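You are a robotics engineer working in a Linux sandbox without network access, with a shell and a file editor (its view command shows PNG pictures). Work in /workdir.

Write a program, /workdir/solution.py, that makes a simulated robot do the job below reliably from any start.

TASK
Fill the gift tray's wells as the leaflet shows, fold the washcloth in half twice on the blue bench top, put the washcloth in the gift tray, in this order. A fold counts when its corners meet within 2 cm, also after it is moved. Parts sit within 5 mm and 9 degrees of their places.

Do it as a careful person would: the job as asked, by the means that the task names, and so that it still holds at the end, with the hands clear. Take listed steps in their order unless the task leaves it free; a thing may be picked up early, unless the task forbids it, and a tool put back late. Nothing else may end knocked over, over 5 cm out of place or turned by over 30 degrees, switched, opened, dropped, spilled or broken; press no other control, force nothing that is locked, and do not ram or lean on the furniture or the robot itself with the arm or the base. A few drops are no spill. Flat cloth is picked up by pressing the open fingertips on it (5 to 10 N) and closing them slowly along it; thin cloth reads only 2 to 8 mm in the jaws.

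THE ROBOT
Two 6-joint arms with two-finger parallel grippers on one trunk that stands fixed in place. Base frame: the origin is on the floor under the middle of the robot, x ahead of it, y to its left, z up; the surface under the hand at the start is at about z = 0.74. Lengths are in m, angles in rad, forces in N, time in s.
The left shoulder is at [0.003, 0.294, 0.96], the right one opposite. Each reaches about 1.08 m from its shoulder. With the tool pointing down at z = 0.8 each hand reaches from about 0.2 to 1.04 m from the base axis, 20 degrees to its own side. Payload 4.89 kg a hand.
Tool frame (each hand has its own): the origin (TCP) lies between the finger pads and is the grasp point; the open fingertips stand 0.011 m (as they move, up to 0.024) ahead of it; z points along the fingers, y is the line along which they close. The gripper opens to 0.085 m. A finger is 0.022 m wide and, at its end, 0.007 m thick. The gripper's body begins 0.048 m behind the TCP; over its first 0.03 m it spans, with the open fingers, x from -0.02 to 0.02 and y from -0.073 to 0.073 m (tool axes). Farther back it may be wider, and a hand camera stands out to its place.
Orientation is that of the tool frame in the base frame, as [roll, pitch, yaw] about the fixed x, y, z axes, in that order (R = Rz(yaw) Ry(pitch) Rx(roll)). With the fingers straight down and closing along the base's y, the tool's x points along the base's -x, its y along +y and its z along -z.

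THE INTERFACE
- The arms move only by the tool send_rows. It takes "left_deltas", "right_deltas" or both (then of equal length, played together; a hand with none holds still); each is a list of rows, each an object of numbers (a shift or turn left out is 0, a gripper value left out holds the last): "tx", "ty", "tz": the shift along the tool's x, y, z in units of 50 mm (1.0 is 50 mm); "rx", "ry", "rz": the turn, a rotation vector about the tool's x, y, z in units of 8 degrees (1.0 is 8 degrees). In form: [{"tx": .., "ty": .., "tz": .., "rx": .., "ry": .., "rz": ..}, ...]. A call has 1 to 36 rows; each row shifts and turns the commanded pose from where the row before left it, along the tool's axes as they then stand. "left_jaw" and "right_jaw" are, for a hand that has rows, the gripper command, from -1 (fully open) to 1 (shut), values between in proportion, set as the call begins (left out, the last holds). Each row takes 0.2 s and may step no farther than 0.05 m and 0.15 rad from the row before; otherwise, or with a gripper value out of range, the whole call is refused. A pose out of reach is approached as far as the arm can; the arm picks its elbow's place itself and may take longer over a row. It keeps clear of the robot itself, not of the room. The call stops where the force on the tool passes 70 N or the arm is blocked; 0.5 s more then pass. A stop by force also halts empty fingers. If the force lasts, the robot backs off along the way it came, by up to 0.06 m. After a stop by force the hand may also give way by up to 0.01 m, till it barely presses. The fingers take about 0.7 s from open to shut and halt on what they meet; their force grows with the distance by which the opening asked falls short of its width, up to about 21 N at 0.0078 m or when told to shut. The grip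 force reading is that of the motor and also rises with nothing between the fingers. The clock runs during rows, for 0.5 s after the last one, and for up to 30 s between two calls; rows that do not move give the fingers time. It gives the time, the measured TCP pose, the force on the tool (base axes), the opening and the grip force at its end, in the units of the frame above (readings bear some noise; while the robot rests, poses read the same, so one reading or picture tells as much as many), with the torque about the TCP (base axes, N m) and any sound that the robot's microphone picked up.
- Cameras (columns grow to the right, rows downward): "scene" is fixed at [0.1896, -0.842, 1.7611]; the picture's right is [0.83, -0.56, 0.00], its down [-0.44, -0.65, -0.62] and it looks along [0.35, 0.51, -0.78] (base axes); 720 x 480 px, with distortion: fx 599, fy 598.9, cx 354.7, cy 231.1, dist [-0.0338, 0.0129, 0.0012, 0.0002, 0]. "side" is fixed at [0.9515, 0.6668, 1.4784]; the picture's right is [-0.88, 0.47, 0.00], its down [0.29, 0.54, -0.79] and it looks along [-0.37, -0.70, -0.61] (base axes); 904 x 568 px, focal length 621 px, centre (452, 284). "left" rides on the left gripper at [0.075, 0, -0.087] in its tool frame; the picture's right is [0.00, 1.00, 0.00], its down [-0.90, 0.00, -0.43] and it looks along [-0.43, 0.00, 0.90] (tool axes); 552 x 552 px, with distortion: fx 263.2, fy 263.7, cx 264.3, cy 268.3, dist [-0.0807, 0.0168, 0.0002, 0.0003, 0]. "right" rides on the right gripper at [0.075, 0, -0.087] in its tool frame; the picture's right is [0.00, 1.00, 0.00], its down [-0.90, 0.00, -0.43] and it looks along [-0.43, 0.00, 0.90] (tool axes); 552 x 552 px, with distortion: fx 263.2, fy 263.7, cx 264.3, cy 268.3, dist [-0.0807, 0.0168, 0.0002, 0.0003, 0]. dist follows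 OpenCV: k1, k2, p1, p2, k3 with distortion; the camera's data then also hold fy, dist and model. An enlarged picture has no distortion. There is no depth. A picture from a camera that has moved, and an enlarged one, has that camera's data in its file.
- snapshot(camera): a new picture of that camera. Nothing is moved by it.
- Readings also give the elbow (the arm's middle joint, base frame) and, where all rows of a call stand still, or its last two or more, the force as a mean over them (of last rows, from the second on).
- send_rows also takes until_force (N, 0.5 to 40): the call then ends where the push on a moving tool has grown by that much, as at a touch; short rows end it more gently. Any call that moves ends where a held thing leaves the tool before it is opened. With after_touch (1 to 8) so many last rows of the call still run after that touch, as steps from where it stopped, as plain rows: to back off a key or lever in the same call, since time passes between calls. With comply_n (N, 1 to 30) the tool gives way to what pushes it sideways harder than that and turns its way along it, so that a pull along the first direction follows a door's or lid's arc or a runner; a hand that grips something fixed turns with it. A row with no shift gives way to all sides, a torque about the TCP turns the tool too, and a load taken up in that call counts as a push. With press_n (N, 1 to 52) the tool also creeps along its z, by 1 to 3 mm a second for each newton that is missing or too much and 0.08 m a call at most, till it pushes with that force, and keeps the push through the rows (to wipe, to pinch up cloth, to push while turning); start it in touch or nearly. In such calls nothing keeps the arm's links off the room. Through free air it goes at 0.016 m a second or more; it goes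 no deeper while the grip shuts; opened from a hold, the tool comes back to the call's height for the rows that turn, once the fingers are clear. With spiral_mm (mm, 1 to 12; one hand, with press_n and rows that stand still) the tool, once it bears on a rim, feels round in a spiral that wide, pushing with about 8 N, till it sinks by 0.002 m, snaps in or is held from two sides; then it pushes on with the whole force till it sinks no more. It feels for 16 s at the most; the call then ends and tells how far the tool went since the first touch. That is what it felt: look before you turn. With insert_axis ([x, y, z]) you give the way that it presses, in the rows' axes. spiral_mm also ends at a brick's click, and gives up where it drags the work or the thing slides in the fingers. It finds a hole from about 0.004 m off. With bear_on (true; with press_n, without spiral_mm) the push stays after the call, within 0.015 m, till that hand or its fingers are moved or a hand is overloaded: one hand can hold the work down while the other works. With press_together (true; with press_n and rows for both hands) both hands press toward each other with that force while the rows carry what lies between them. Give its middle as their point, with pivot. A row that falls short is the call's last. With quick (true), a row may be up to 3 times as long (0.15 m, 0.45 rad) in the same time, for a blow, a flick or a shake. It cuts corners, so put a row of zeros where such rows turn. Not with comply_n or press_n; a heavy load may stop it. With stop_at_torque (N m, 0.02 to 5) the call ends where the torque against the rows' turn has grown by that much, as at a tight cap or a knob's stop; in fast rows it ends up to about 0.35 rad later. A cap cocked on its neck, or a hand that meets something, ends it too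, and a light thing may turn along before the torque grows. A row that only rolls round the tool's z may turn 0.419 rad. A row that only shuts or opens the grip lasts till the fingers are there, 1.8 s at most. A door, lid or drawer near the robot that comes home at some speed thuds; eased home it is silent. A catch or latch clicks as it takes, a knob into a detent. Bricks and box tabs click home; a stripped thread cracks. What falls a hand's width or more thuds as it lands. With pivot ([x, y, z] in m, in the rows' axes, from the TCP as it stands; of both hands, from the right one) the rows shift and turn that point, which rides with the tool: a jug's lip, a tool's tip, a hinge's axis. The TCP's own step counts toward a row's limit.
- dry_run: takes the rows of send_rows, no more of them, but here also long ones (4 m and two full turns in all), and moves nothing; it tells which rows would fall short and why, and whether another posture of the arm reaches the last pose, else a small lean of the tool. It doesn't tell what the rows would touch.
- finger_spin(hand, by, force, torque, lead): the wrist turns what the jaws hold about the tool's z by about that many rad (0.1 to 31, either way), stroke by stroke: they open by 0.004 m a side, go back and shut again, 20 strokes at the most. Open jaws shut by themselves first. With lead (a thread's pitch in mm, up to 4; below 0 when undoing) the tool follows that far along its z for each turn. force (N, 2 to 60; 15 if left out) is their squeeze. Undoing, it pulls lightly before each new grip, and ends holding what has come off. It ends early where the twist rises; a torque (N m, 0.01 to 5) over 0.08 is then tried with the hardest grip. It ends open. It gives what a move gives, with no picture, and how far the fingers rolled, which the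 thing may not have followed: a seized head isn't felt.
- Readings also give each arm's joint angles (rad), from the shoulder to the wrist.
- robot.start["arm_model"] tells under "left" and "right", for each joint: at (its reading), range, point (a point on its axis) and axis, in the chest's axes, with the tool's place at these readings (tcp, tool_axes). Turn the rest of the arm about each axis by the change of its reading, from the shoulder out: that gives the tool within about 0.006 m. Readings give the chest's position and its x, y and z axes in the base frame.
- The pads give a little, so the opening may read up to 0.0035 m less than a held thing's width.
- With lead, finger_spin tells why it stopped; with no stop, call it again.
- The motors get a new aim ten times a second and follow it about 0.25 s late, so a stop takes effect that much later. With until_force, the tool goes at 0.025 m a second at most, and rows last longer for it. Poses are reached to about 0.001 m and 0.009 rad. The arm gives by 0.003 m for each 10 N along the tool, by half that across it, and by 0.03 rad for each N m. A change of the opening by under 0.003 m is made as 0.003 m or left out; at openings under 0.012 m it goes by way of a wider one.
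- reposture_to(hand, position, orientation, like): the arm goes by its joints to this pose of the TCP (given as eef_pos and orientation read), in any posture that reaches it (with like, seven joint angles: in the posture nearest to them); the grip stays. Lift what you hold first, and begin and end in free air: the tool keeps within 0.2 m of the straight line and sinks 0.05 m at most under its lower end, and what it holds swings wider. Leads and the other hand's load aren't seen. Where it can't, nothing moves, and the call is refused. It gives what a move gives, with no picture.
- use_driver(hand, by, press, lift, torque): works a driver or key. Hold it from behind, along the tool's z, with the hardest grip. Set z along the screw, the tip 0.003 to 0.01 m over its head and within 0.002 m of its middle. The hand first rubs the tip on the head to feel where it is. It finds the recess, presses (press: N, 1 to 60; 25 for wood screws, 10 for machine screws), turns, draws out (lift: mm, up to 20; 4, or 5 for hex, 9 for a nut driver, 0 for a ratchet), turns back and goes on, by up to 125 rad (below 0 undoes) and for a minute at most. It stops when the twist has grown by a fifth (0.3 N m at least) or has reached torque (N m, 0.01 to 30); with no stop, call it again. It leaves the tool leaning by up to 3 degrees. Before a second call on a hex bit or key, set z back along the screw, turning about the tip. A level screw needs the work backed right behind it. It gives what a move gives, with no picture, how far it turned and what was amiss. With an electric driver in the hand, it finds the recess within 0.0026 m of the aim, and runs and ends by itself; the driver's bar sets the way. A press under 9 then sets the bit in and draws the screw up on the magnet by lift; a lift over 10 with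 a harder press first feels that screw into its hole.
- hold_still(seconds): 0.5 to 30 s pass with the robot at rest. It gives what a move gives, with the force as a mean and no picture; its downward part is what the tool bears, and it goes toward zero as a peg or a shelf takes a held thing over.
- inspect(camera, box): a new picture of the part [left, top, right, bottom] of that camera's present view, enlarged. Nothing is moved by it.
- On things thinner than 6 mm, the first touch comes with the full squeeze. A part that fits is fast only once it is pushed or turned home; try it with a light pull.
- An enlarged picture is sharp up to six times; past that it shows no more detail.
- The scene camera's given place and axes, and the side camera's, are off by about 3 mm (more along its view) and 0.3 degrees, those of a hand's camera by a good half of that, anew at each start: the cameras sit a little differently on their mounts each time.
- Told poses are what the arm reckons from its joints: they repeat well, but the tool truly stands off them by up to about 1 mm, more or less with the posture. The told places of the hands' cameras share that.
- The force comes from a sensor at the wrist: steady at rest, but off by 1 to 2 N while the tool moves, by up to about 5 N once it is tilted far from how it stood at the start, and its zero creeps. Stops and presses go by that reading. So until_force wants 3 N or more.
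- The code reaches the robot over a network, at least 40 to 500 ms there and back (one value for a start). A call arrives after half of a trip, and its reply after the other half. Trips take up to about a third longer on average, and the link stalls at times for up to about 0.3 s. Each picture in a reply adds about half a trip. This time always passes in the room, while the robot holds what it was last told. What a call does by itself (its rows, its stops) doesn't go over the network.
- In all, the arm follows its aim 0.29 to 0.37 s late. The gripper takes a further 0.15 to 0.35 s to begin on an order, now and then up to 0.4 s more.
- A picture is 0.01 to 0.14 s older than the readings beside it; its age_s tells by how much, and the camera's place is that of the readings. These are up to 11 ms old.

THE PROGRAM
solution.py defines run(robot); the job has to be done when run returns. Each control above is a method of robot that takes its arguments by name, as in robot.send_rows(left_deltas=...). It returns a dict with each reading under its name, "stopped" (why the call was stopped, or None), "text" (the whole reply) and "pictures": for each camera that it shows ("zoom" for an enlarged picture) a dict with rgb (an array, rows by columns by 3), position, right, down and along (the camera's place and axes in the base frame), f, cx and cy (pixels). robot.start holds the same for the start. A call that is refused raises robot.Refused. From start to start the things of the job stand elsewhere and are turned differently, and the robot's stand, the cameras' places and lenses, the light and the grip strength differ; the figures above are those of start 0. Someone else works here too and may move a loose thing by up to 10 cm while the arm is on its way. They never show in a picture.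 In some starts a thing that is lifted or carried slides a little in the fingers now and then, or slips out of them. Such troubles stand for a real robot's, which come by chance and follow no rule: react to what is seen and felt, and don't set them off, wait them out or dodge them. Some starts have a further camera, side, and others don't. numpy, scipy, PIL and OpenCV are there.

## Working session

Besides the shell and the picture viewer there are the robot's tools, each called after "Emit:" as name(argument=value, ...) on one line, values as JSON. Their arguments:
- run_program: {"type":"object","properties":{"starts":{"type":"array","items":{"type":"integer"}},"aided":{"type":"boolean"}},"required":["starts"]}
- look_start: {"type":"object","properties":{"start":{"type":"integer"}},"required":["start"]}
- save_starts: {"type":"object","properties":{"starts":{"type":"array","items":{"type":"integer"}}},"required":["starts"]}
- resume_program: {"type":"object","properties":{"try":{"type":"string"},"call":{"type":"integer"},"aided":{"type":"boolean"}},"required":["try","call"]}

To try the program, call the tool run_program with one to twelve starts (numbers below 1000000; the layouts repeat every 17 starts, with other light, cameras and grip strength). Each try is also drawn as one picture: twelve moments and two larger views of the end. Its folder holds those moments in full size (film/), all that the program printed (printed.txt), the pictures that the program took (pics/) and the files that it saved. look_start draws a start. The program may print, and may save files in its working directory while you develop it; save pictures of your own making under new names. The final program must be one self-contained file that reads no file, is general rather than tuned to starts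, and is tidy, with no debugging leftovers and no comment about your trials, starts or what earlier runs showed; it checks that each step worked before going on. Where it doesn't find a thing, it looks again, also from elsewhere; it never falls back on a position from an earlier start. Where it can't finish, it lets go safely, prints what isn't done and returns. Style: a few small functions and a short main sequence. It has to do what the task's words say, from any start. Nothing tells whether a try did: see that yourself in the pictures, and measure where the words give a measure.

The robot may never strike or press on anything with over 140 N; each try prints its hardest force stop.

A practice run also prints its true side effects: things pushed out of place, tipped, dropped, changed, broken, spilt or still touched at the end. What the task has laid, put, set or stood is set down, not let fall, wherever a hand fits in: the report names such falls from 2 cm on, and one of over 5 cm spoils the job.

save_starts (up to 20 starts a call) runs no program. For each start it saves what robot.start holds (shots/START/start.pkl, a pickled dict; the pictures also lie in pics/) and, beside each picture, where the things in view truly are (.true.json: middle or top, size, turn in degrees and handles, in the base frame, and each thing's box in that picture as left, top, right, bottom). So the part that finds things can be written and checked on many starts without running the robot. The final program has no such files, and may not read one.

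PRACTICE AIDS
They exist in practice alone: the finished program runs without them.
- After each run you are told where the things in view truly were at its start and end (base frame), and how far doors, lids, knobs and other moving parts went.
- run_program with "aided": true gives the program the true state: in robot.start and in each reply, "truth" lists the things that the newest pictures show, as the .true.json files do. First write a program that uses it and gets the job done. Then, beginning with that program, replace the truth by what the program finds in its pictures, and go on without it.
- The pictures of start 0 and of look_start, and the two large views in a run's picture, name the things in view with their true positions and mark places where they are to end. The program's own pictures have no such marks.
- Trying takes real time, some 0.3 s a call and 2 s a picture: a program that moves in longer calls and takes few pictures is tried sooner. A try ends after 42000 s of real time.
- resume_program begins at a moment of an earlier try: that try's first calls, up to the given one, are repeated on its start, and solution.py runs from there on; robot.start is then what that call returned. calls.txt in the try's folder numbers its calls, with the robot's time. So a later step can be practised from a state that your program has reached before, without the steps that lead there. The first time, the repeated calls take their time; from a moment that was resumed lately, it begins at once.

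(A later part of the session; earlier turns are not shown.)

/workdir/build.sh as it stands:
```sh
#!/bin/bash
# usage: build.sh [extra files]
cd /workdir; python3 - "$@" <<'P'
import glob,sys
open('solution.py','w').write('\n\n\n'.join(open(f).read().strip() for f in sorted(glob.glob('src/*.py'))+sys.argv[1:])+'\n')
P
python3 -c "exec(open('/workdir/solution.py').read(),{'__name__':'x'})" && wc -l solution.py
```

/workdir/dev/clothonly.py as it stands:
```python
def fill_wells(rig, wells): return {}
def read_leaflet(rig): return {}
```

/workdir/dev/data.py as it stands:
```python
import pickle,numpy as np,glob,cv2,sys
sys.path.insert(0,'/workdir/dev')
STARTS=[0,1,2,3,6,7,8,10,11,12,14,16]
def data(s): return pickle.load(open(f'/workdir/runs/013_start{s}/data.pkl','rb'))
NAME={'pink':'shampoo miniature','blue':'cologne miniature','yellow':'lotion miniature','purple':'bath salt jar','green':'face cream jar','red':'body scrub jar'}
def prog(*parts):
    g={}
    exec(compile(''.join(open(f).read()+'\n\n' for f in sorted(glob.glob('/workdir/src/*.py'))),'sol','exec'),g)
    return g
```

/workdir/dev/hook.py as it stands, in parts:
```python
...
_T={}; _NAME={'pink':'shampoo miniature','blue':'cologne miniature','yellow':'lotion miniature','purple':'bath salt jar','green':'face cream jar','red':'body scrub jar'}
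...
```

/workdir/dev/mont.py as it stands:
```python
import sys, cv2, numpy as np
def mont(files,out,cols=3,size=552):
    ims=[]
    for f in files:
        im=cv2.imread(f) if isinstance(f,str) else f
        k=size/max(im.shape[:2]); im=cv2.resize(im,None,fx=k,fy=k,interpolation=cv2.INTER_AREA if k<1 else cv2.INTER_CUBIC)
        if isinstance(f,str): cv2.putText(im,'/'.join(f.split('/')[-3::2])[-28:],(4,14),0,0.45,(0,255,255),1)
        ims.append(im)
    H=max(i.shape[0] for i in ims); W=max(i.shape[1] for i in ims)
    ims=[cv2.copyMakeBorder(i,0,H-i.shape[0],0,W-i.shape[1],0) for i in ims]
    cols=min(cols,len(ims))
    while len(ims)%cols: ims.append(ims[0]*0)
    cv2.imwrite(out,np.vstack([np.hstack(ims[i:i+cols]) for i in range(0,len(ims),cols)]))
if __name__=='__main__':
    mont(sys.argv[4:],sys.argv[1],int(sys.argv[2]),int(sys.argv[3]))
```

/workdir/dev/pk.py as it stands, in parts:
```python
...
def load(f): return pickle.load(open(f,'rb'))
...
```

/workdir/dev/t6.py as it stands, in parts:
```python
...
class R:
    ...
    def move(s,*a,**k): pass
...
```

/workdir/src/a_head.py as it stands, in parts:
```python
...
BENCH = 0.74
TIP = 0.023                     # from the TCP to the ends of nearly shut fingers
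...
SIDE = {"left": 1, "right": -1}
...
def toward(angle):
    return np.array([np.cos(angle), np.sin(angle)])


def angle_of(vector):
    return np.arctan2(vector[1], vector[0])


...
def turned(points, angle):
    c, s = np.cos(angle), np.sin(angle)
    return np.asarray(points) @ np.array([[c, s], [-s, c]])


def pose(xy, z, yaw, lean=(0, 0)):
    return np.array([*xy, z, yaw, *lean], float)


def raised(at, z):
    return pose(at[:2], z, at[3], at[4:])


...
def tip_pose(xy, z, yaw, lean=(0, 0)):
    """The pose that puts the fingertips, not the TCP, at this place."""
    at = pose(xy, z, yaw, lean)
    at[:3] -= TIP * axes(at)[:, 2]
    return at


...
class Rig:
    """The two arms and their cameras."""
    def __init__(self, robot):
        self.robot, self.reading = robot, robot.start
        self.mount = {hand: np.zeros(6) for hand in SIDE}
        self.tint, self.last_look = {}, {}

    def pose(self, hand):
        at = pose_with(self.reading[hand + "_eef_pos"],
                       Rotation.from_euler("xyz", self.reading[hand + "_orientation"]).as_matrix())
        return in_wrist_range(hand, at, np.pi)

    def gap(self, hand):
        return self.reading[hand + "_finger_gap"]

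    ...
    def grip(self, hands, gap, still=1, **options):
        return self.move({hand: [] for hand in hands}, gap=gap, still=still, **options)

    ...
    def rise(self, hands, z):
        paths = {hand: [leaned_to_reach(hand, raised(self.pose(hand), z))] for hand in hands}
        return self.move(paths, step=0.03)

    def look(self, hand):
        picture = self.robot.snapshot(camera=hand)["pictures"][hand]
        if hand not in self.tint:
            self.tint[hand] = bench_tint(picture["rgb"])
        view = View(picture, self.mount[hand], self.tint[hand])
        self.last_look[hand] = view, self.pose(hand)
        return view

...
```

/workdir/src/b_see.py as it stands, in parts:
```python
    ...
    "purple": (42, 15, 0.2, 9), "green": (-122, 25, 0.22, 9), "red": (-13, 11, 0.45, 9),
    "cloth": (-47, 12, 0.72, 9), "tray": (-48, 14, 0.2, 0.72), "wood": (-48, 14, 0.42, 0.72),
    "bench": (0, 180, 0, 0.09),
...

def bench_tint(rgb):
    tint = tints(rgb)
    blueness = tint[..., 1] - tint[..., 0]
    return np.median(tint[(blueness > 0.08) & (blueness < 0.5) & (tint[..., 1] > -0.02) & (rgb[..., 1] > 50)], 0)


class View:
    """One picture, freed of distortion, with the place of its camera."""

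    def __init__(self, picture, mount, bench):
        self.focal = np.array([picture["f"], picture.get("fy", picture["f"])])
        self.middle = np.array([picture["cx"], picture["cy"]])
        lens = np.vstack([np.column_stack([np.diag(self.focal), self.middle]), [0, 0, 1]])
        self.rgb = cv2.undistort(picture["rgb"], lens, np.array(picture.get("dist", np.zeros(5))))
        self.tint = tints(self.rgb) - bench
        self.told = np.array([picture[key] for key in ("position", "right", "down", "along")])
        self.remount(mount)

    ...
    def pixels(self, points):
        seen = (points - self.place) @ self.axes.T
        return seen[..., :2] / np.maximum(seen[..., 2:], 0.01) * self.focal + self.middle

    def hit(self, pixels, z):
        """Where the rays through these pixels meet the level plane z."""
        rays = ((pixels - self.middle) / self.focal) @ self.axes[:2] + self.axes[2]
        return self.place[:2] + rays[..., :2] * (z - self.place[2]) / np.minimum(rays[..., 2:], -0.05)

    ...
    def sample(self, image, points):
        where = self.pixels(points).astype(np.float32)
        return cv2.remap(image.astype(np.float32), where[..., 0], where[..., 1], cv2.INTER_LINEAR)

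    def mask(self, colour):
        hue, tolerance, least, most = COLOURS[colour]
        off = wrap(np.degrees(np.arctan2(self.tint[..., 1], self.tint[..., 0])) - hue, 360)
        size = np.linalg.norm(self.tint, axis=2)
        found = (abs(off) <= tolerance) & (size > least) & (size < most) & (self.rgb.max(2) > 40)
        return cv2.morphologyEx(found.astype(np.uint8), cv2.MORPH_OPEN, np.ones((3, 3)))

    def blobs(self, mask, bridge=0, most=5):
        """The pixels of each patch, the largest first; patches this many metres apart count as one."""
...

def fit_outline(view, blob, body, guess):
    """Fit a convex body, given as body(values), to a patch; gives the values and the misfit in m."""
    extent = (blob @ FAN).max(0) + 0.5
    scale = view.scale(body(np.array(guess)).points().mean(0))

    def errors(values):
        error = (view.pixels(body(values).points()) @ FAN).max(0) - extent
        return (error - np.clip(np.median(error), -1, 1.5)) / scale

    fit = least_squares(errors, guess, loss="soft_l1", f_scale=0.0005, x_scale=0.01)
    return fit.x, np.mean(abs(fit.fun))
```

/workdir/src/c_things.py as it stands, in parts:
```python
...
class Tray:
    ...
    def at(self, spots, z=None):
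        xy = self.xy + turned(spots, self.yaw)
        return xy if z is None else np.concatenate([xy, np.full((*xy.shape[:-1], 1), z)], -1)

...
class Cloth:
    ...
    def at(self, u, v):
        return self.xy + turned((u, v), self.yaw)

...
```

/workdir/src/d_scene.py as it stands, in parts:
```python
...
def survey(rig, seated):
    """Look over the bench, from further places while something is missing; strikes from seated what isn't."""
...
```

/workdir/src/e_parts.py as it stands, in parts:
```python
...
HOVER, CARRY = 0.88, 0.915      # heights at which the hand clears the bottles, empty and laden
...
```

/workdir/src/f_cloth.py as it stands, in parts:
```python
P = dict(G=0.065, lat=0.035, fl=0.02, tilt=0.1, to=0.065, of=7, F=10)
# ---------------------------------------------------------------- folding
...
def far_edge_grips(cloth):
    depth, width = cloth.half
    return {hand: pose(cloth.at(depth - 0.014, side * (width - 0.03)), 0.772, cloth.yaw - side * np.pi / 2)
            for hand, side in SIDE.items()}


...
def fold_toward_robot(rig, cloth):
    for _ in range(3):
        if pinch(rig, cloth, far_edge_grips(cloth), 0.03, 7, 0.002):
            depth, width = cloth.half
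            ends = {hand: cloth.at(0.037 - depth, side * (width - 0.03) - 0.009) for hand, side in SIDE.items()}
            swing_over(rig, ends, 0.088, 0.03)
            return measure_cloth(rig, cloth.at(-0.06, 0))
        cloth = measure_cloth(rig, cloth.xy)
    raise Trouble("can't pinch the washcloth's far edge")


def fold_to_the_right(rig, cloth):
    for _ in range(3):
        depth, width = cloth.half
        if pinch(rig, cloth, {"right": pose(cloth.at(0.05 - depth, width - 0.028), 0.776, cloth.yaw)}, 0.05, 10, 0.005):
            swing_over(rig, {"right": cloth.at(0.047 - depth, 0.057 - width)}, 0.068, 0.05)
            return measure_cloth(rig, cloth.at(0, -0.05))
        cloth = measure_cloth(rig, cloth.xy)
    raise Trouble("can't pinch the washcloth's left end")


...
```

View /workdir/dev/m.png

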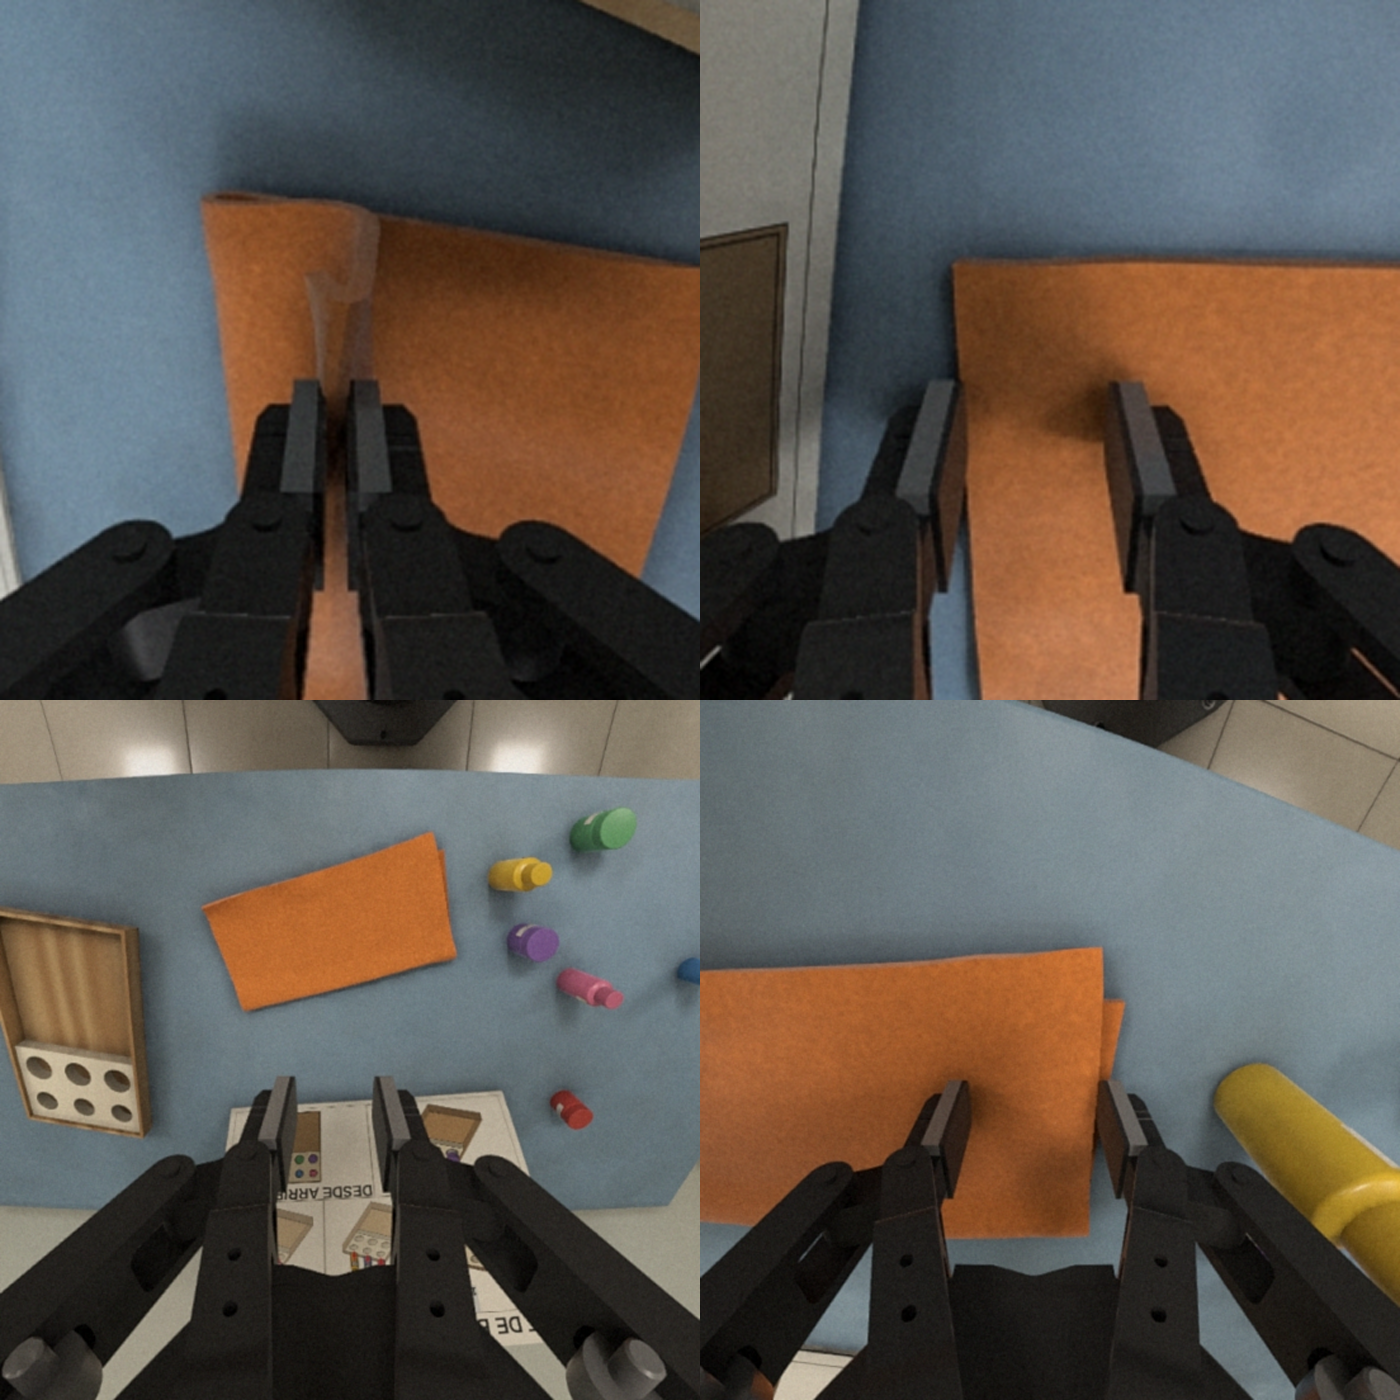

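```bash
cd /workdir && ls runs/016_start263/pics; cat > dev/pj.py <<'E'
import json,cv2,numpy as np
def pic(f):
    j=json.load(open(f.replace('.png','.json'))); j['rgb']=cv2.imread(f)[...,::-1].copy(); return j
E
cat > dev/t9.py <<'E'
from data import *
from pj import pic
from mont import mont
g=prog(); ims=[]
for f in sorted(glob.glob('/workdir/runs/016_start263/pics/*_right.png'))[1:3]:
    p=pic(f); t=g['bench_tint'](p['rgb']); print(t); v=g['View'](p,np.zeros(6),t)
    m=np.dstack([v.mask(c)*255 for c in ('tray','wood','cloth')]); ims+=[v.rgb[...,::-1].copy(),m]
    for blob in v.blobs(v.mask('tray')): print(len(blob),cv2.minAreaRect(v.hit(blob,.767).astype(np.float32)))
mont(ims,'m.png',2,552)
E
cd dev; python3 t9.py
```

```text
000_left.json
000_left.png
000_right.json
000_right.png
000_scene.json
000_scene.png
000_side.json
000_side.png
002_left.json
002_left.png
003_right.json
003_right.png
005_left.json
005_left.png
007_right.json
007_right.png
009_left.json
009_left.png
010_right.json
010_right.png
[-0.24976206  0.14830518]
189819 ((1.386650562286377, -0.012507200241088867), (2.6658902168273926, 1.907806634902954), 88.23258972167969)
5065 ((3.825275182723999, 1.3540621995925903), (3.95515513420105, 0.7596274018287659), 33.21377182006836)
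4862 ((3.8058090209960938, -2.1557741165161133), (0.7393758893013, 3.9374663829803467), 56.371150970458984)
3910 ((0.7650319933891296, -0.3744279146194458), (0.1283080130815506, 0.17936815321445465), 46.94813537597656)
112 ((2.250886917114258, 1.0581793785095215), (0.48044371604919434, 0.02364473044872284), 40.43216323852539)
[-0.24162579  0.14663959]
195494 ((1.3706048727035522, -0.2787477970123291), (2.0704476833343506, 1.8713476657867432), 33.339229583740234)
5041 ((3.7221498489379883, 1.5031490325927734), (3.9522697925567627, 0.7587236762046814), 33.223602294921875)
4822 ((3.7027225494384766, -1.9981095790863037), (0.7375543713569641, 3.9278993606567383), 56.22566223144531)
98 ((2.1509721279144287, 1.2098219394683838), (0.4733535647392273, 0.01806037127971649), 39.78128433227539)
58 ((2.0396931171417236, -1.597152590751648), (0.021662898361682892, 0.22110792994499207), 49.25886917114258)
```

View /workdir/dev/m.png

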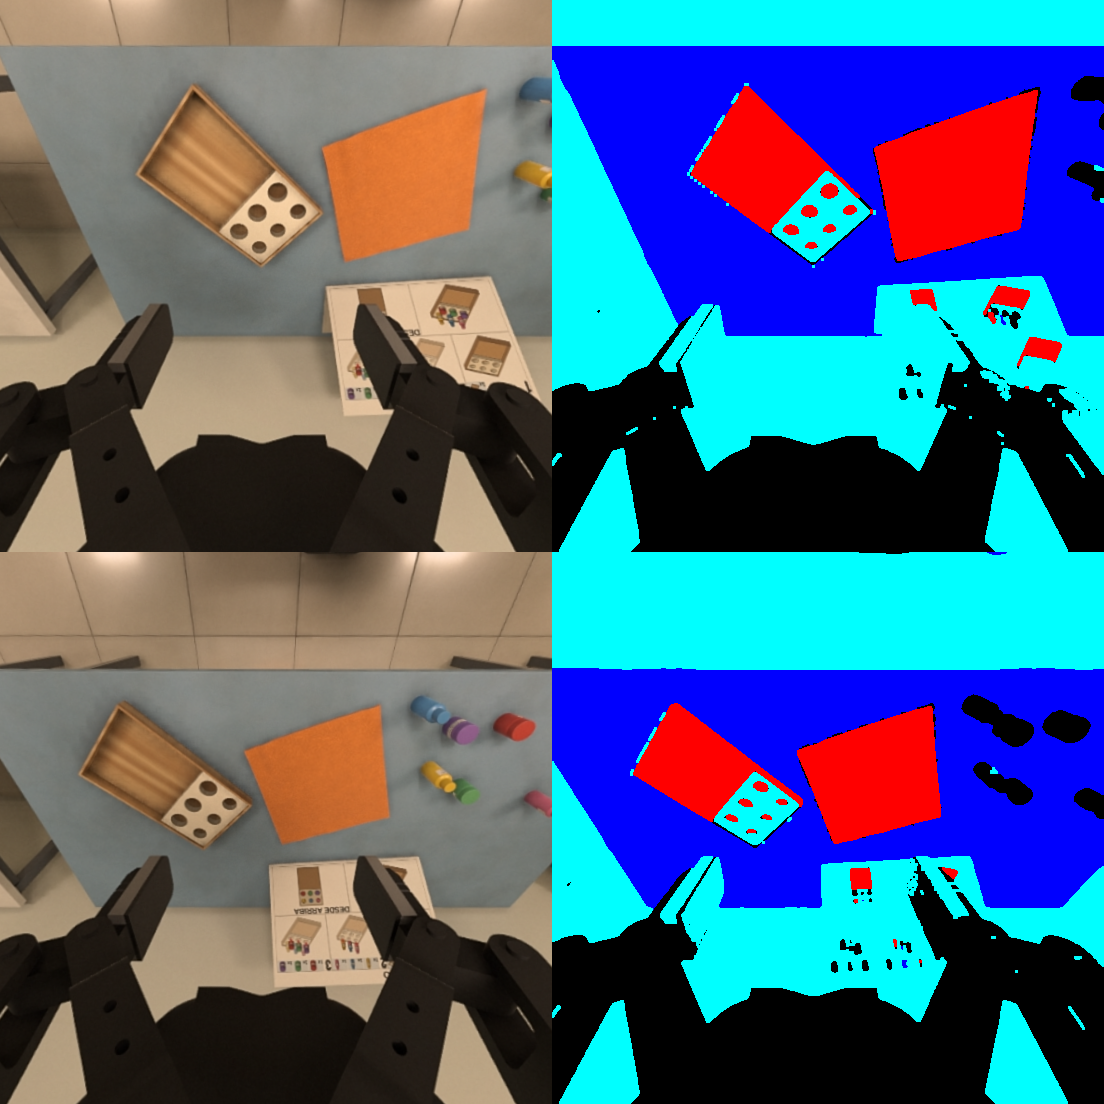

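Emit:
save_starts(starts=[263,1001,1002,1003,1004,1005,1006,1007,1008,1009,1010,1011,1012,1013,1014,1015,1016,1017,1018,1019])

```text
shots/263: start.pkl, pics/000_scene.true.json, pics/000_right.true.json, pics/000_left.true.json, pics/000_side.true.json
shots/1001: start.pkl, pics/000_scene.true.json, pics/000_right.true.json, pics/000_left.true.json, pics/000_side.true.json
shots/1002: start.pkl, pics/000_scene.true.json, pics/000_right.true.json, pics/000_left.true.json, pics/000_side.true.json
shots/1003: start.pkl, pics/000_scene.true.json, pics/000_right.true.json, pics/000_left.true.json, pics/000_side.true.json
shots/1004: start.pkl, pics/000_scene.true.json, pics/000_right.true.json, pics/000_left.true.json, pics/000_side.true.json
shots/1005: start.pkl, pics/000_scene.true.json, pics/000_right.true.json, pics/000_left.true.json, pics/000_side.true.json
shots/1006: start.pkl, pics/000_scene.true.json, pics/000_right.true.json, pics/000_left.true.json, pics/000_side.true.json
shots/1007: start.pkl, pics/000_scene.true.json, pics/000_right.true.json, pics/000_left.true.json, pics/000_side.true.json
shots/1008: start.pkl, pics/000_scene.true.json, pics/000_right.true.json, pics/000_left.true.json, pics/000_side.true.json
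shots/1009: start.pkl, pics/000_scene.true.json, pics/000_right.true.json, pics/000_left.true.json, pics/000_side.true.json
shots/1010: start.pkl, pics/000_scene.true.json, pics/000_right.true.json, pics/000_left.true.json, pics/000_side.true.json
shots/1011: start.pkl, pics/000_scene.true.json, pics/000_right.true.json, pics/000_left.true.json, pics/000_side.true.json
shots/1012: start.pkl, pics/000_scene.true.json, pics/000_right.true.json, pics/000_left.true.json, pics/000_side.true.json
shots/1013: start.pkl, pics/000_scene.true.json, pics/000_right.true.json, pics/000_left.true.json, pics/000_side.true.json
shots/1014: start.pkl, pics/000_scene.true.json, pics/000_right.true.json, pics/000_left.true.json, pics/000_side.true.json
shots/1015: start.pkl, pics/000_scene.true.json, pics/000_right.true.json, pics/000_left.true.json, pics/000_side.true.json
shots/1016: start.pkl, pics/000_scene.true.json, pics/000_right.true.json, pics/000_left.true.json, pics/000_side.true.json
shots/1017: start.pkl, pics/000_scene.true.json, pics/000_right.true.json, pics/000_left.true.json, pics/000_side.true.json
shots/1018: start.pkl, pics/000_scene.true.json, pics/000_right.true.json, pics/000_left.true.json, pics/000_side.true.json
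shots/1019: start.pkl, pics/000_scene.true.json, pics/000_right.true.json, pics/000_left.true.json, pics/000_side.true.json
```

```bash
cd /workdir && ls shots | tr '\n' ' '; ls shots/263 shots/263/pics; python3 -c "
import json
print(json.load(open('/workdir/shots/263/pics/000_left.true.json')))" | cut -c1-1500
```

```text
0 1 10 1001 1002 1003 1004 1005 1006 1007 1008 1009 1010 1011 1012 1013 1014 1015 1016 1017 1018 1019 11 12 13 14 15 16 2 263 3 4 5 6 7 8 9 shots/263:
pics
start.pkl

shots/263/pics:
000_left.json
000_left.png
000_left.true.json
000_right.json
000_right.png
000_right.true.json
000_scene.json
000_scene.png
000_scene.true.json
000_side.json
000_side.png
000_side.true.json
{'time_s': 0.0, 'things': [{'name': 'gift tray', 'centre': [0.706, -0.44, 0.756], 'size': [0.19, 0.32, 0.032], 'yaw': -43.0, 'tilt': 0, 'foot_top_z': [0.74, 0.772], 'box': [-30, 248, 74, 383]}, {'name': 'shampoo miniature', 'centre': [0.738, 0.401, 0.784], 'size': [0.032, 0.032, 0.088], 'yaw': 89.0, 'tilt': 0, 'foot_top_z': [0.74, 0.828], 'box': [437, 303, 489, 352]}, {'name': 'cologne miniature', 'centre': [0.535, 0.064, 0.784], 'size': [0.032, 0.032, 0.088], 'yaw': 117.0, 'tilt': 0, 'foot_top_z': [0.74, 0.828], 'box': [233, 177, 262, 211]}, {'name': 'lotion miniature', 'centre': [0.666, 0.13, 0.784], 'size': [0.032, 0.032, 0.088], 'yaw': -119.0, 'tilt': 0, 'foot_top_z': [0.74, 0.828], 'box': [284, 265, 311, 312]}, {'name': 'bath salt jar', 'centre': [0.576, 0.144, 0.766], 'size': [0.038, 0.038, 0.052], 'yaw': -24.0, 'tilt': 0, 'foot_top_z': [0.74, 0.792], 'box': [294, 205, 328, 242]}, {'name': 'face cream jar', 'centre': [0.71, 0.213, 0.766], 'size': [0.038, 0.038, 0.052], 'yaw': 80.0, 'tilt': 0, 'foot_top_z': [0.74, 0.792], 'box': [332, 289, 362, 327]}, {'name': 'body scrub jar',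 'centre': [0.569, 0.242, 0.766], 'size': [0.038, 0.038, 0.052], 'yaw': -158.0, 'tilt': 0, 'foot_top_z': [0.74, 0.792], 'box': [363, 200, 406, 238]}, {'name': 'washcloth', 'centre': [0.71, -0.096, 0.743], 'corners': [[0.534, -0.012, 0.743], [0.626, -0.272, 0.743], [0.888, -0.181, 0.743], [0.797, 0.082, 0.744]], 'top_z': 0.748, 'own_corners': [[0.534, -0.012, 0.743], [0.626, -0.272, 0.743], [0.888, 
```

Emit:
save_starts(starts=[1020,1021,1022,1023,1024,1025,1026,1027,1028,1029,1030,1031,1032,1033,1034,1035,1036,1037,1038,1039])

```text
shots/1020: start.pkl, pics/000_scene.true.json, pics/000_right.true.json, pics/000_left.true.json, pics/000_side.true.json
shots/1021: start.pkl, pics/000_scene.true.json, pics/000_right.true.json, pics/000_left.true.json, pics/000_side.true.json
shots/1022: start.pkl, pics/000_scene.true.json, pics/000_right.true.json, pics/000_left.true.json, pics/000_side.true.json
shots/1023: start.pkl, pics/000_scene.true.json, pics/000_right.true.json, pics/000_left.true.json, pics/000_side.true.json
shots/1024: start.pkl, pics/000_scene.true.json, pics/000_right.true.json, pics/000_left.true.json, pics/000_side.true.json
shots/1025: start.pkl, pics/000_scene.true.json, pics/000_right.true.json, pics/000_left.true.json, pics/000_side.true.json
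shots/1026: start.pkl, pics/000_scene.true.json, pics/000_right.true.json, pics/000_left.true.json, pics/000_side.true.json
shots/1027: start.pkl, pics/000_scene.true.json, pics/000_right.true.json, pics/000_left.true.json, pics/000_side.true.json
shots/1028: start.pkl, pics/000_scene.true.json, pics/000_right.true.json, pics/000_left.true.json, pics/000_side.true.json
shots/1029: start.pkl, pics/000_scene.true.json, pics/000_right.true.json, pics/000_left.true.json, pics/000_side.true.json
shots/1030: start.pkl, pics/000_scene.true.json, pics/000_right.true.json, pics/000_left.true.json, pics/000_side.true.json
shots/1031: start.pkl, pics/000_scene.true.json, pics/000_right.true.json, pics/000_left.true.json, pics/000_side.true.json
shots/1032: start.pkl, pics/000_scene.true.json, pics/000_right.true.json, pics/000_left.true.json, pics/000_side.true.json
shots/1033: start.pkl, pics/000_scene.true.json, pics/000_right.true.json, pics/000_left.true.json, pics/000_side.true.json
shots/1034: start.pkl, pics/000_scene.true.json, pics/000_right.true.json, pics/000_left.true.json, pics/000_side.true.json
shots/1035: start.pkl, pics/000_scene.true.json, pics/000_right.true.json, pics/000_left.true.json, pics/000_side.true.json
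shots/1036: start.pkl, pics/000_scene.true.json, pics/000_right.true.json, pics/000_left.true.json, pics/000_side.true.json
shots/1037: start.pkl, pics/000_scene.true.json, pics/000_right.true.json, pics/000_left.true.json, pics/000_side.true.json
shots/1038: start.pkl, pics/000_scene.true.json, pics/000_right.true.json, pics/000_left.true.json, pics/000_side.true.json
shots/1039: start.pkl, pics/000_scene.true.json, pics/000_right.true.json, pics/000_left.true.json, pics/000_side.true.json
```

Emit:
save_starts(starts=[1040,1041,1042,1043,1044,1045,1046,1047,1048,1049,1050,1051,1052,1053,1054,1055,1056,1057,1058,1059])

```text
shots/1040: start.pkl, pics/000_scene.true.json, pics/000_right.true.json, pics/000_left.true.json, pics/000_side.true.json
shots/1041: start.pkl, pics/000_scene.true.json, pics/000_right.true.json, pics/000_left.true.json, pics/000_side.true.json
shots/1042: start.pkl, pics/000_scene.true.json, pics/000_right.true.json, pics/000_left.true.json, pics/000_side.true.json
shots/1043: start.pkl, pics/000_scene.true.json, pics/000_right.true.json, pics/000_left.true.json, pics/000_side.true.json
shots/1044: start.pkl, pics/000_scene.true.json, pics/000_right.true.json, pics/000_left.true.json, pics/000_side.true.json
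shots/1045: start.pkl, pics/000_scene.true.json, pics/000_right.true.json, pics/000_left.true.json, pics/000_side.true.json
shots/1046: start.pkl, pics/000_scene.true.json, pics/000_right.true.json, pics/000_left.true.json, pics/000_side.true.json
shots/1047: start.pkl, pics/000_scene.true.json, pics/000_right.true.json, pics/000_left.true.json, pics/000_side.true.json
shots/1048: start.pkl, pics/000_scene.true.json, pics/000_right.true.json, pics/000_left.true.json, pics/000_side.true.json
shots/1049: start.pkl, pics/000_scene.true.json, pics/000_right.true.json, pics/000_left.true.json, pics/000_side.true.json
shots/1050: start.pkl, pics/000_scene.true.json, pics/000_right.true.json, pics/000_left.true.json, pics/000_side.true.json
shots/1051: start.pkl, pics/000_scene.true.json, pics/000_right.true.json, pics/000_left.true.json, pics/000_side.true.json
shots/1052: start.pkl, pics/000_scene.true.json, pics/000_right.true.json, pics/000_left.true.json, pics/000_side.true.json
shots/1053: start.pkl, pics/000_scene.true.json, pics/000_right.true.json, pics/000_left.true.json, pics/000_side.true.json
shots/1054: start.pkl, pics/000_scene.true.json, pics/000_right.true.json, pics/000_left.true.json, pics/000_side.true.json
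shots/1055: start.pkl, pics/000_scene.true.json, pics/000_right.true.json, pics/000_left.true.json, pics/000_side.true.json
shots/1056: start.pkl, pics/000_scene.true.json, pics/000_right.true.json, pics/000_left.true.json, pics/000_side.true.json
shots/1057: start.pkl, pics/000_scene.true.json, pics/000_right.true.json, pics/000_left.true.json, pics/000_side.true.json
shots/1058: start.pkl, pics/000_scene.true.json, pics/000_right.true.json, pics/000_left.true.json, pics/000_side.true.json
shots/1059: start.pkl, pics/000_scene.true.json, pics/000_right.true.json, pics/000_left.true.json, pics/000_side.true.json
```

```bash
cd /workdir && python3 - <<'E'
s=open('src/b_see.py').read()
a=s.index('def bench_tint'); b=s.index('class View')
s=s[:a]+s[b:]
s=s.replace('def __init__(self, picture, mount, bench):','def __init__(self, picture, mount, bench=0):')
s=s.replace('''def fit_outline''','''def bench_tint(view):
    """The tint of the bench: the commonest among the bluer half of what lies in front of the robot."""
    ground = np.mgrid[0.55:0.85:60j, -0.5:0.5:200j, BENCH:BENCH:1j].T[0]
    tint = view.sample(view.tint, ground)[view.sample(view.rgb[..., 1], ground) > 50]
    middle = np.median(tint[tint @ [-1, 1] > np.median(tint @ [-1, 1])], 0)
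    return np.median(tint[np.linalg.norm(tint - middle, axis=1) < 0.1], 0)


def fit_outline''')
open('src/b_see.py','w').write(s)
s=open('src/a_head.py').read()
s=s.replace('bench_tint(picture["rgb"])','bench_tint(View(picture, self.mount[hand]))')
open('src/a_head.py','w').write(s)
E
cat > dev/t10.py <<'E'
from data import *
import json,os
g=prog(); R={}
for d in sorted(glob.glob('/workdir/shots/*')):
    s=int(d.split('/')[-1]); st=pickle.load(open(d+'/start.pkl','rb'))
    for h in ('left','right'):
        p=st['pictures'][h]; T=json.load(open(f'{d}/pics/000_{h}.true.json'))['things']
        t=g['bench_tint'](g['View'](p,np.zeros(6))); v=g['View'](p,np.zeros(6),t)
        def add(k,pts):
            pts=np.array(pts)[None]; ok=v.sample(v.rgb.max(2),pts)[0]>70
            px=v.pixels(pts)[0]; ok&=(px>10).all(1)&(px<540).all(1)&((px[:,1]<290)|(abs(px[:,0]-270)>170)&(px[:,1]<340))
            if ok.mean()>0.8: x=np.median(v.sample(v.tint,pts)[0][ok],0); R.setdefault(k,[]).append((np.degrees(np.arctan2(x[1],x[0])),np.hypot(*x),s,h=='left',np.median(v.sample(v.rgb.max(2),pts)[0][ok])))
        R.setdefault('B',[]).append((*t,s,h=='left',0))
        for th in T:
            c=np.array(th.get('centre',[0,0,0]))
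            if th['name']=='washcloth': add('cloth',[c+[a,b,0] for a in (-.08,-.04,0) for b in (-.08,0,.08)])
            if th['name']=='gift tray' and 'centre' in th:
                tr=g['Tray'](c[:2],np.radians(th['yaw'])); add('wood',tr.at(np.mgrid[-.05:.05:9j,-.11:-.02:9j].reshape(2,-1).T,.745)); add('insert',tr.at(np.array([[x,.092] for x in np.linspace(-.06,.06,9)]),.767))
            for col,n in NAME.items():
                if th['name']==n:
                    top=th['foot_top_z'][1]; add(col,[[c[0]+a,c[1]+b,top-0.003] for a in (-.003,0,.003) for b in (-.003,0,.003)])
for k,r in R.items():
    r=np.array(r); print(k,len(r),'hue',np.round(np.percentile(r[:,0],[0,3,50,97,100]),2),'size',np.round(np.percentile(r[:,1],[0,3,50,97,100]),2),'lum',np.percentile(r[:,4],[0,50,100]).round(),g['COLOURS'].get(k), r[[r[:,0].argmin(),r[:,0].argmax(),r[:,1].argmin(),r[:,1].argmax()],2].astype(int))
E
cd dev; python3 t10.py
```

```text
B 154 hue [-0.23 -0.21 -0.15 -0.09  0.03] size [-0.06  0.02  0.07  0.13  0.14] lum [0. 0. 0.] None [1047  263  263 1016]
purple 50 hue [39.53 40.   41.49 42.68 42.82] size [0.48 0.51 0.56 0.59 0.6 ] lum [117. 162. 209.] (42, 15, 0.2, 9) [   2    7 1052 1006]
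green 40 hue [-122.96 -122.88 -122.14 -120.37 -120.1 ] size [0.48 0.5  0.53 0.55 0.55] lum [122. 159. 203.] (-122, 25, 0.22, 9) [1049 1007 1032    1]
red 47 hue [-13.16 -12.93 -12.22 -11.29 -11.1 ] size [0.77 1.   1.05 1.08 1.08] lum [154. 181. 224.] (-13, 11, 0.45, 9) [1007   10    9    8]
cloth 77 hue [-50.26 -50.15 -48.22 -45.69 -44.87] size [0.85 0.86 0.94 1.01 1.02] lum [171. 217. 255.] (-47, 12, 0.72, 9) [1020   12   11    0]
yellow 45 hue [-76.53 -75.64 -73.91 -72.17 -71.37] size [0.97 1.02 1.19 1.25 1.27] lum [153. 223. 255.] (-75, 12, 0.4, 9) [1027 1030 1037 1053]
wood 20 hue [-52.84 -52.38 -50.7  -48.63 -48.29] size [0.54 0.54 0.58 0.61 0.61] lum [143. 174. 222.] (-48, 14, 0.42, 0.72) [ 263   10  263 1007]
blue 29 hue [-36.82  88.33 148.21 149.39 149.51] size [0.1  0.17 0.35 0.36 0.37] lum [134. 185. 224.] (147, 30, 0.15, 9) [1003 1042    5 1053]
insert 24 hue [-51.37 -51.33 -46.56 -39.92 -37.05] size [0.17 0.18 0.27 0.3  0.3 ] lum [182. 233. 255.] None [   3 1042 1042    2]
pink 21 hue [6.04 6.4  8.65 9.41 9.48] size [0.63 0.64 0.7  0.74 0.74] lum [173. 221. 249.] (12, 13, 0.33, 9) [1058 1048 1058 1017]
```

```bash
cd /workdir && sed -i 's/"tray": (-48, 14, 0.2, 0.72)/"tray": (-47, 16, 0.14, 0.72)/' src/b_see.py && cat > dev/t11.py <<'E'
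from data import *
from mont import mont
g=prog(); ims=[]
for s,h in ((1042,'left'),(1042,'right'),(1003,'left'),(1047,'right')):
    p=pickle.load(open(f'/workdir/shots/{s}/start.pkl','rb'))['pictures'][h]
    t=g['bench_tint'](g['View'](p,np.zeros(6))); v=g['View'](p,np.zeros(6),t)
    m=np.zeros_like(v.rgb)
    for c,col in dict(bench=(60,60,60),tray=(200,200,200),wood=(40,90,140),cloth=(0,120,255),pink=(200,120,255),blue=(255,100,0),yellow=(0,255,255),purple=(160,0,120),green=(0,200,0),red=(0,0,255)).items(): m[v.mask(c)>0]=col
    ims+=[v.rgb[:420,:,::-1].copy(),m[:420]]
mont(ims,'m.png',4,450)
E
cd dev; python3 t11.py
```

```text
(no output)
```

View /workdir/dev/m.png

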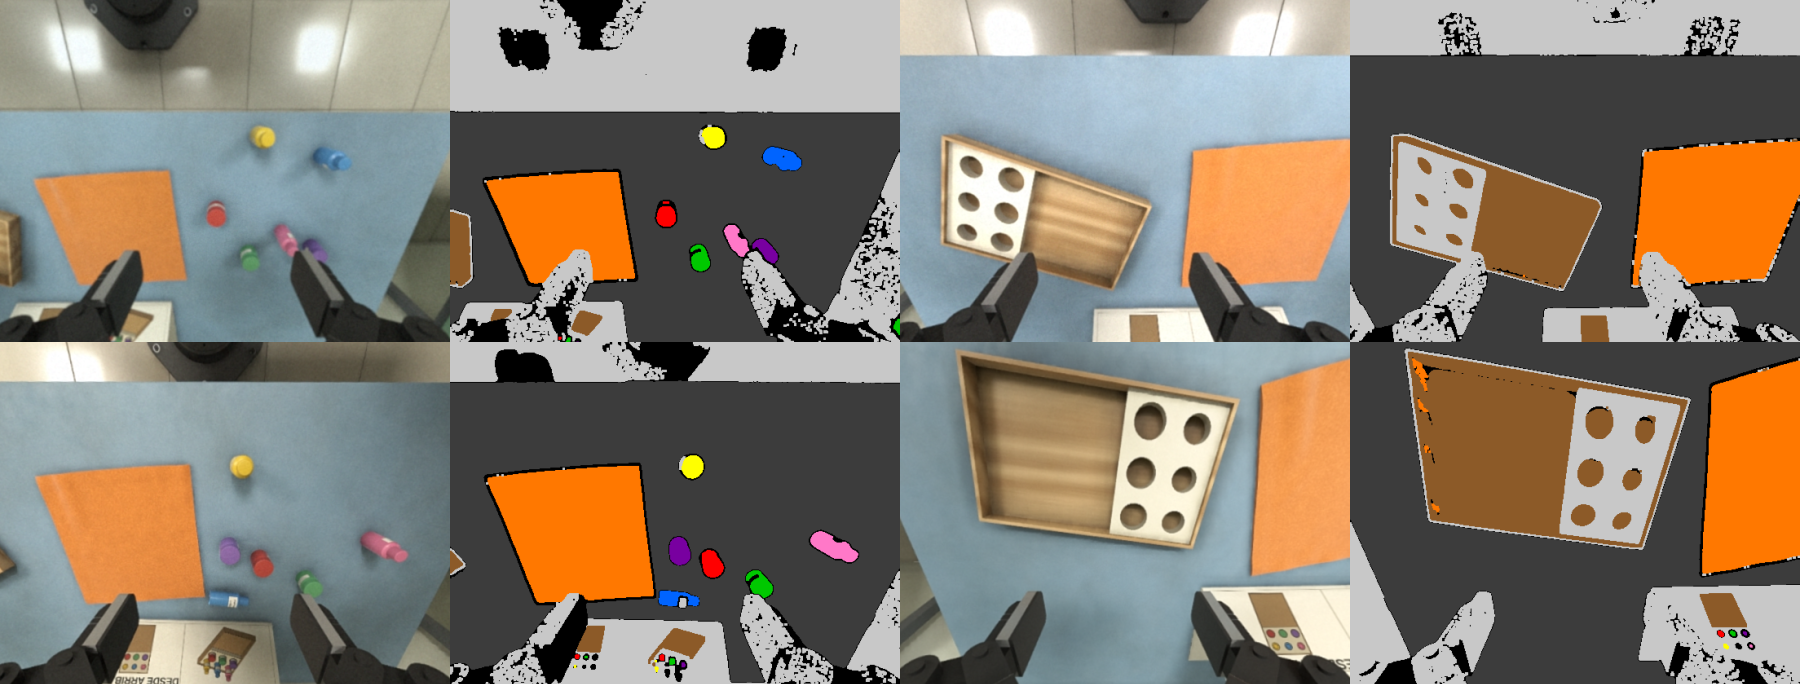

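```bash
cd /workdir && cat > dev/t12.py <<'E'
from data import *
from pj import pic
import json
for s in sorted(int(d.split('/')[-1]) for d in glob.glob('/workdir/shots/*')):
    for t in json.load(open(f'/workdir/shots/{s}/pics/000_scene.true.json'))['things']:
        if t.get('tilt',0)>5 and t['name']!='leaflet': print(s,s%17,t['name'],t['centre'],t['tilt'])
g=prog()
for d in sorted(glob.glob('/workdir/runs/01[456]_start*')):
    s=int(d.split('start')[-1]); T={t['name']:t for t in json.load(open(f'/workdir/shots/{s%17}/pics/000_scene.true.json'))['things'] if 'centre' in t}
    V=[]
    for f in sorted(glob.glob(d+'/pics/00[1-5]_*.png'))[:2]:
        p=pic(f); V.append(g['View'](p,np.zeros(6),g['bench_tint'](g['View'](p,np.zeros(6)))))
    tr=g['first_found'](g['find_tray'],V[::-1]); cl=g['first_found'](g['find_cloth'],V[::-1])
    print(s,tr and (np.round((tr.xy-T['gift tray']['centre'][:2])*1e3).tolist(),round(g['wrap'](np.degrees(tr.yaw)-T['gift tray']['yaw'],360),1)),cl and np.round((cl.xy-T['washcloth']['centre'][:2])*1e3).tolist(),end=' | ')
E
cd dev; python3 t12.py
```

```text
0 0 cologne miniature [0.771, 0.072, 0.756] 90
1003 0 cologne miniature [0.771, 0.072, 0.756] 90
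1020 0 cologne miniature [0.771, 0.072, 0.756] 90
1037 0 cologne miniature [0.771, 0.072, 0.756] 90
1054 0 cologne miniature [0.771, 0.072, 0.756] 90
0 ([2.0, -1.0], np.float64(-0.3)) [2.0, -2.0] | 1 ([1.0, -2.0], np.float64(-0.3)) [1.0, -4.0] | 11 ([-0.0, -3.0], np.float64(0.8)) [-3.0, -4.0] | 14 ([2.0, 1.0], np.float64(-0.3)) [2.0, 0.0] | 2 ([1.0, -1.0], np.float64(0.1)) [-0.0, -4.0] | 7 ([-2.0, -3.0], np.float64(0.1)) [-4.0, -7.0] | 1 ([1.0, -2.0], np.float64(-0.3)) [1.0, -4.0] | 10 ([0.0, -0.0], np.float64(0.3)) [1.0, -2.0] | 11 ([-0.0, -3.0], np.float64(0.8)) [-3.0, -4.0] | 15 ([0.0, -1.0], np.float64(0.3)) [-0.0, -3.0] | 2 ([1.0, -1.0], np.float64(-0.2)) [-0.0, -4.0] | 3 ([1.0, 0.0], np.float64(0.3)) [-3.0, -1.0] | 4 ([-2.0, 0.0], np.float64(-0.8)) [-2.0, -1.0] | 8 ([0.0, -3.0], np.float64(0.3)) [-2.0, -4.0] | 205 ([4.0, -3.0], np.float64(-0.1)) [2.0, -3.0] | 224 ([1.0, -1.0], np.float64(0.3)) [-3.0, -5.0] | 242 ([-0.0, -2.0], np.float64(-0.6)) [-1.0, -5.0] | 263 ([-2.0, -0.0], np.float64(0.5)) [-4.0, -2.0] | 282 ([-3.0, -1.0], np.float64(0.2)) [-3.0, -6.0] | 300 ([-0.0, -2.0], np.float64(0.8)) [-1.0, -5.0] | 321 ([-0.0, -3.0], np.float64(0.2)) [-1.0, -2.0] | 324 ([-0.0, -2.0], np.float64(-0.3)) [-1.0, -4.0] | 343 ([2.0, -1.0], np.float64(0.5)) [-2.0, 1.0] | 361 ([3.0, -1.0], np.float64(-0.5)) [1.0, -1.0] | 382 ([1.0, -2.0], np.float64(0.5)) [-2.0, -4.0] | 402 ([0.0, -3.0], np.float64(0.8)) [-3.0, -2.0] | 
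```

```bash
cd /workdir && python3 - <<'E'
s=open('src/f_cloth.py').read()
s=s.replace('of=7, F=10)','of=7, F=10, d1=0.011, G1=0.03, l1=0.035, h2=0.068, l2=0.057, u2=0.047)').replace('to=0.065','to=0.085')
s=s.replace('depth - 0.014, side','depth - P["d1"], side').replace('far_edge_grips(cloth), 0.03, 7','far_edge_grips(cloth), P["G1"], 7').replace('cloth.at(0.037 - depth','cloth.at(P["l1"] - depth')
s=s.replace('cloth.at(0.047 - depth, 0.057 - width)}, 0.068,','cloth.at(P["u2"] - depth, P["l2"] - width)}, P["h2"],')
open('src/f_cloth.py','w').write(s)
E
cat > dev/var.py <<'E'
import os as _o
_V=[dict(scan=.03),dict(scan=.036),dict(scan=.042),dict(scan=.036,st=.08),
 dict(h2=.068,l2=.047),dict(h2=.08,l2=.057),dict(h2=.08,l2=.047),dict(h2=.092,l2=.052),
 dict(h2=.056,l2=.047,G1=.036,d1=.013,l1=.04,fl=.027),dict(h2=.08,l2=.052,G1=.036,d1=.013,l1=.04,G=.07,fl=.024),dict(h2=.068,l2=.04,d1=.009,of=4),dict(h2=.092,l2=.06,d1=.009,G=.06,fl=.024)]
try:
    _k=int(_o.getcwd().split('start')[-1])//17%len(_V); P.update(_V[_k])
except ValueError: pass
def scan_cloth(rig):
    G=P['scan']
    for o in (.003,.001,-.001,-.003,-.005,-.008,-.011,.006):
        C=np.array(_T['washcloth']['own_corners']); u=C[2]+C[3]-C[0]-C[1]; yaw=angle_of(u); u=toward(yaw); v=toward(yaw+np.pi/2)
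        pl={h:tip_pose(C[i,:2]-u*(o+G/2)-v*.034*SIDE[h],.749,yaw-SIDE[h]*np.pi/2,-P.get('st',0)*u) for h,i in (('left',3),('right',2))}
        rig.move({h:[raised(a,.83),a] for h,a in pl.items()},gap=G,step=.04); rig.grip(pl,G,still=5,press_n=7)
        for g in np.linspace(G,0,3)[1:]: rig.grip(pl,g,still=2,press_n=7)
        D=np.array(_T['washcloth']['own_corners'])
        rig.move({h:[raised(rig.pose(h),.80)] for h in pl},step=.02); E=np.array(_T['washcloth']['own_corners'])
        print('SCAN',G,o,*['| %s g%.1f far %s near %s hang %s'%(h[0],rig.gap(h)*1e3,np.round(turned((D-C)[i,:2],-yaw)*1e3).astype(int).tolist(),round(((D-C)[j,:2]@u)*1e3),np.round(np.append(turned(E[i,:2]-rig.pose(h)[:2],-yaw),E[i,2]-rig.pose(h)[2]+TIP)*1e3).astype(int).tolist()) for h,i,j in (('left',3,0),('right',2,1))])
        rig.move({h:[a] for h,a in pl.items()},step=.01); rig.grip(pl,None,still=3,press_n=6)
        for g in (.02,G+.01): rig.grip(pl,g,still=2,press_n=6)
        rig.rise(pl,.83)
if 'scan' in P:
    def run(robot):
        rig=Rig(robot); scene=survey(rig,{}); rig.move({h:[raised(a,CARRY)] for h,a in far_edge_grips(scene.cloth).items()},gap=.03); scan_cloth(rig)
E
./build.sh dev/clothonly.py dev/var.py dev/hook.py; python3 -c "
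L=[10,10,10,10,1,3,4,8,10,11,15,4]
print([17*(24+k)+l for k,l in enumerate(L)])"
```

```text
1016 solution.py
[418, 435, 452, 469, 477, 496, 514, 535, 554, 572, 593, 599]
```

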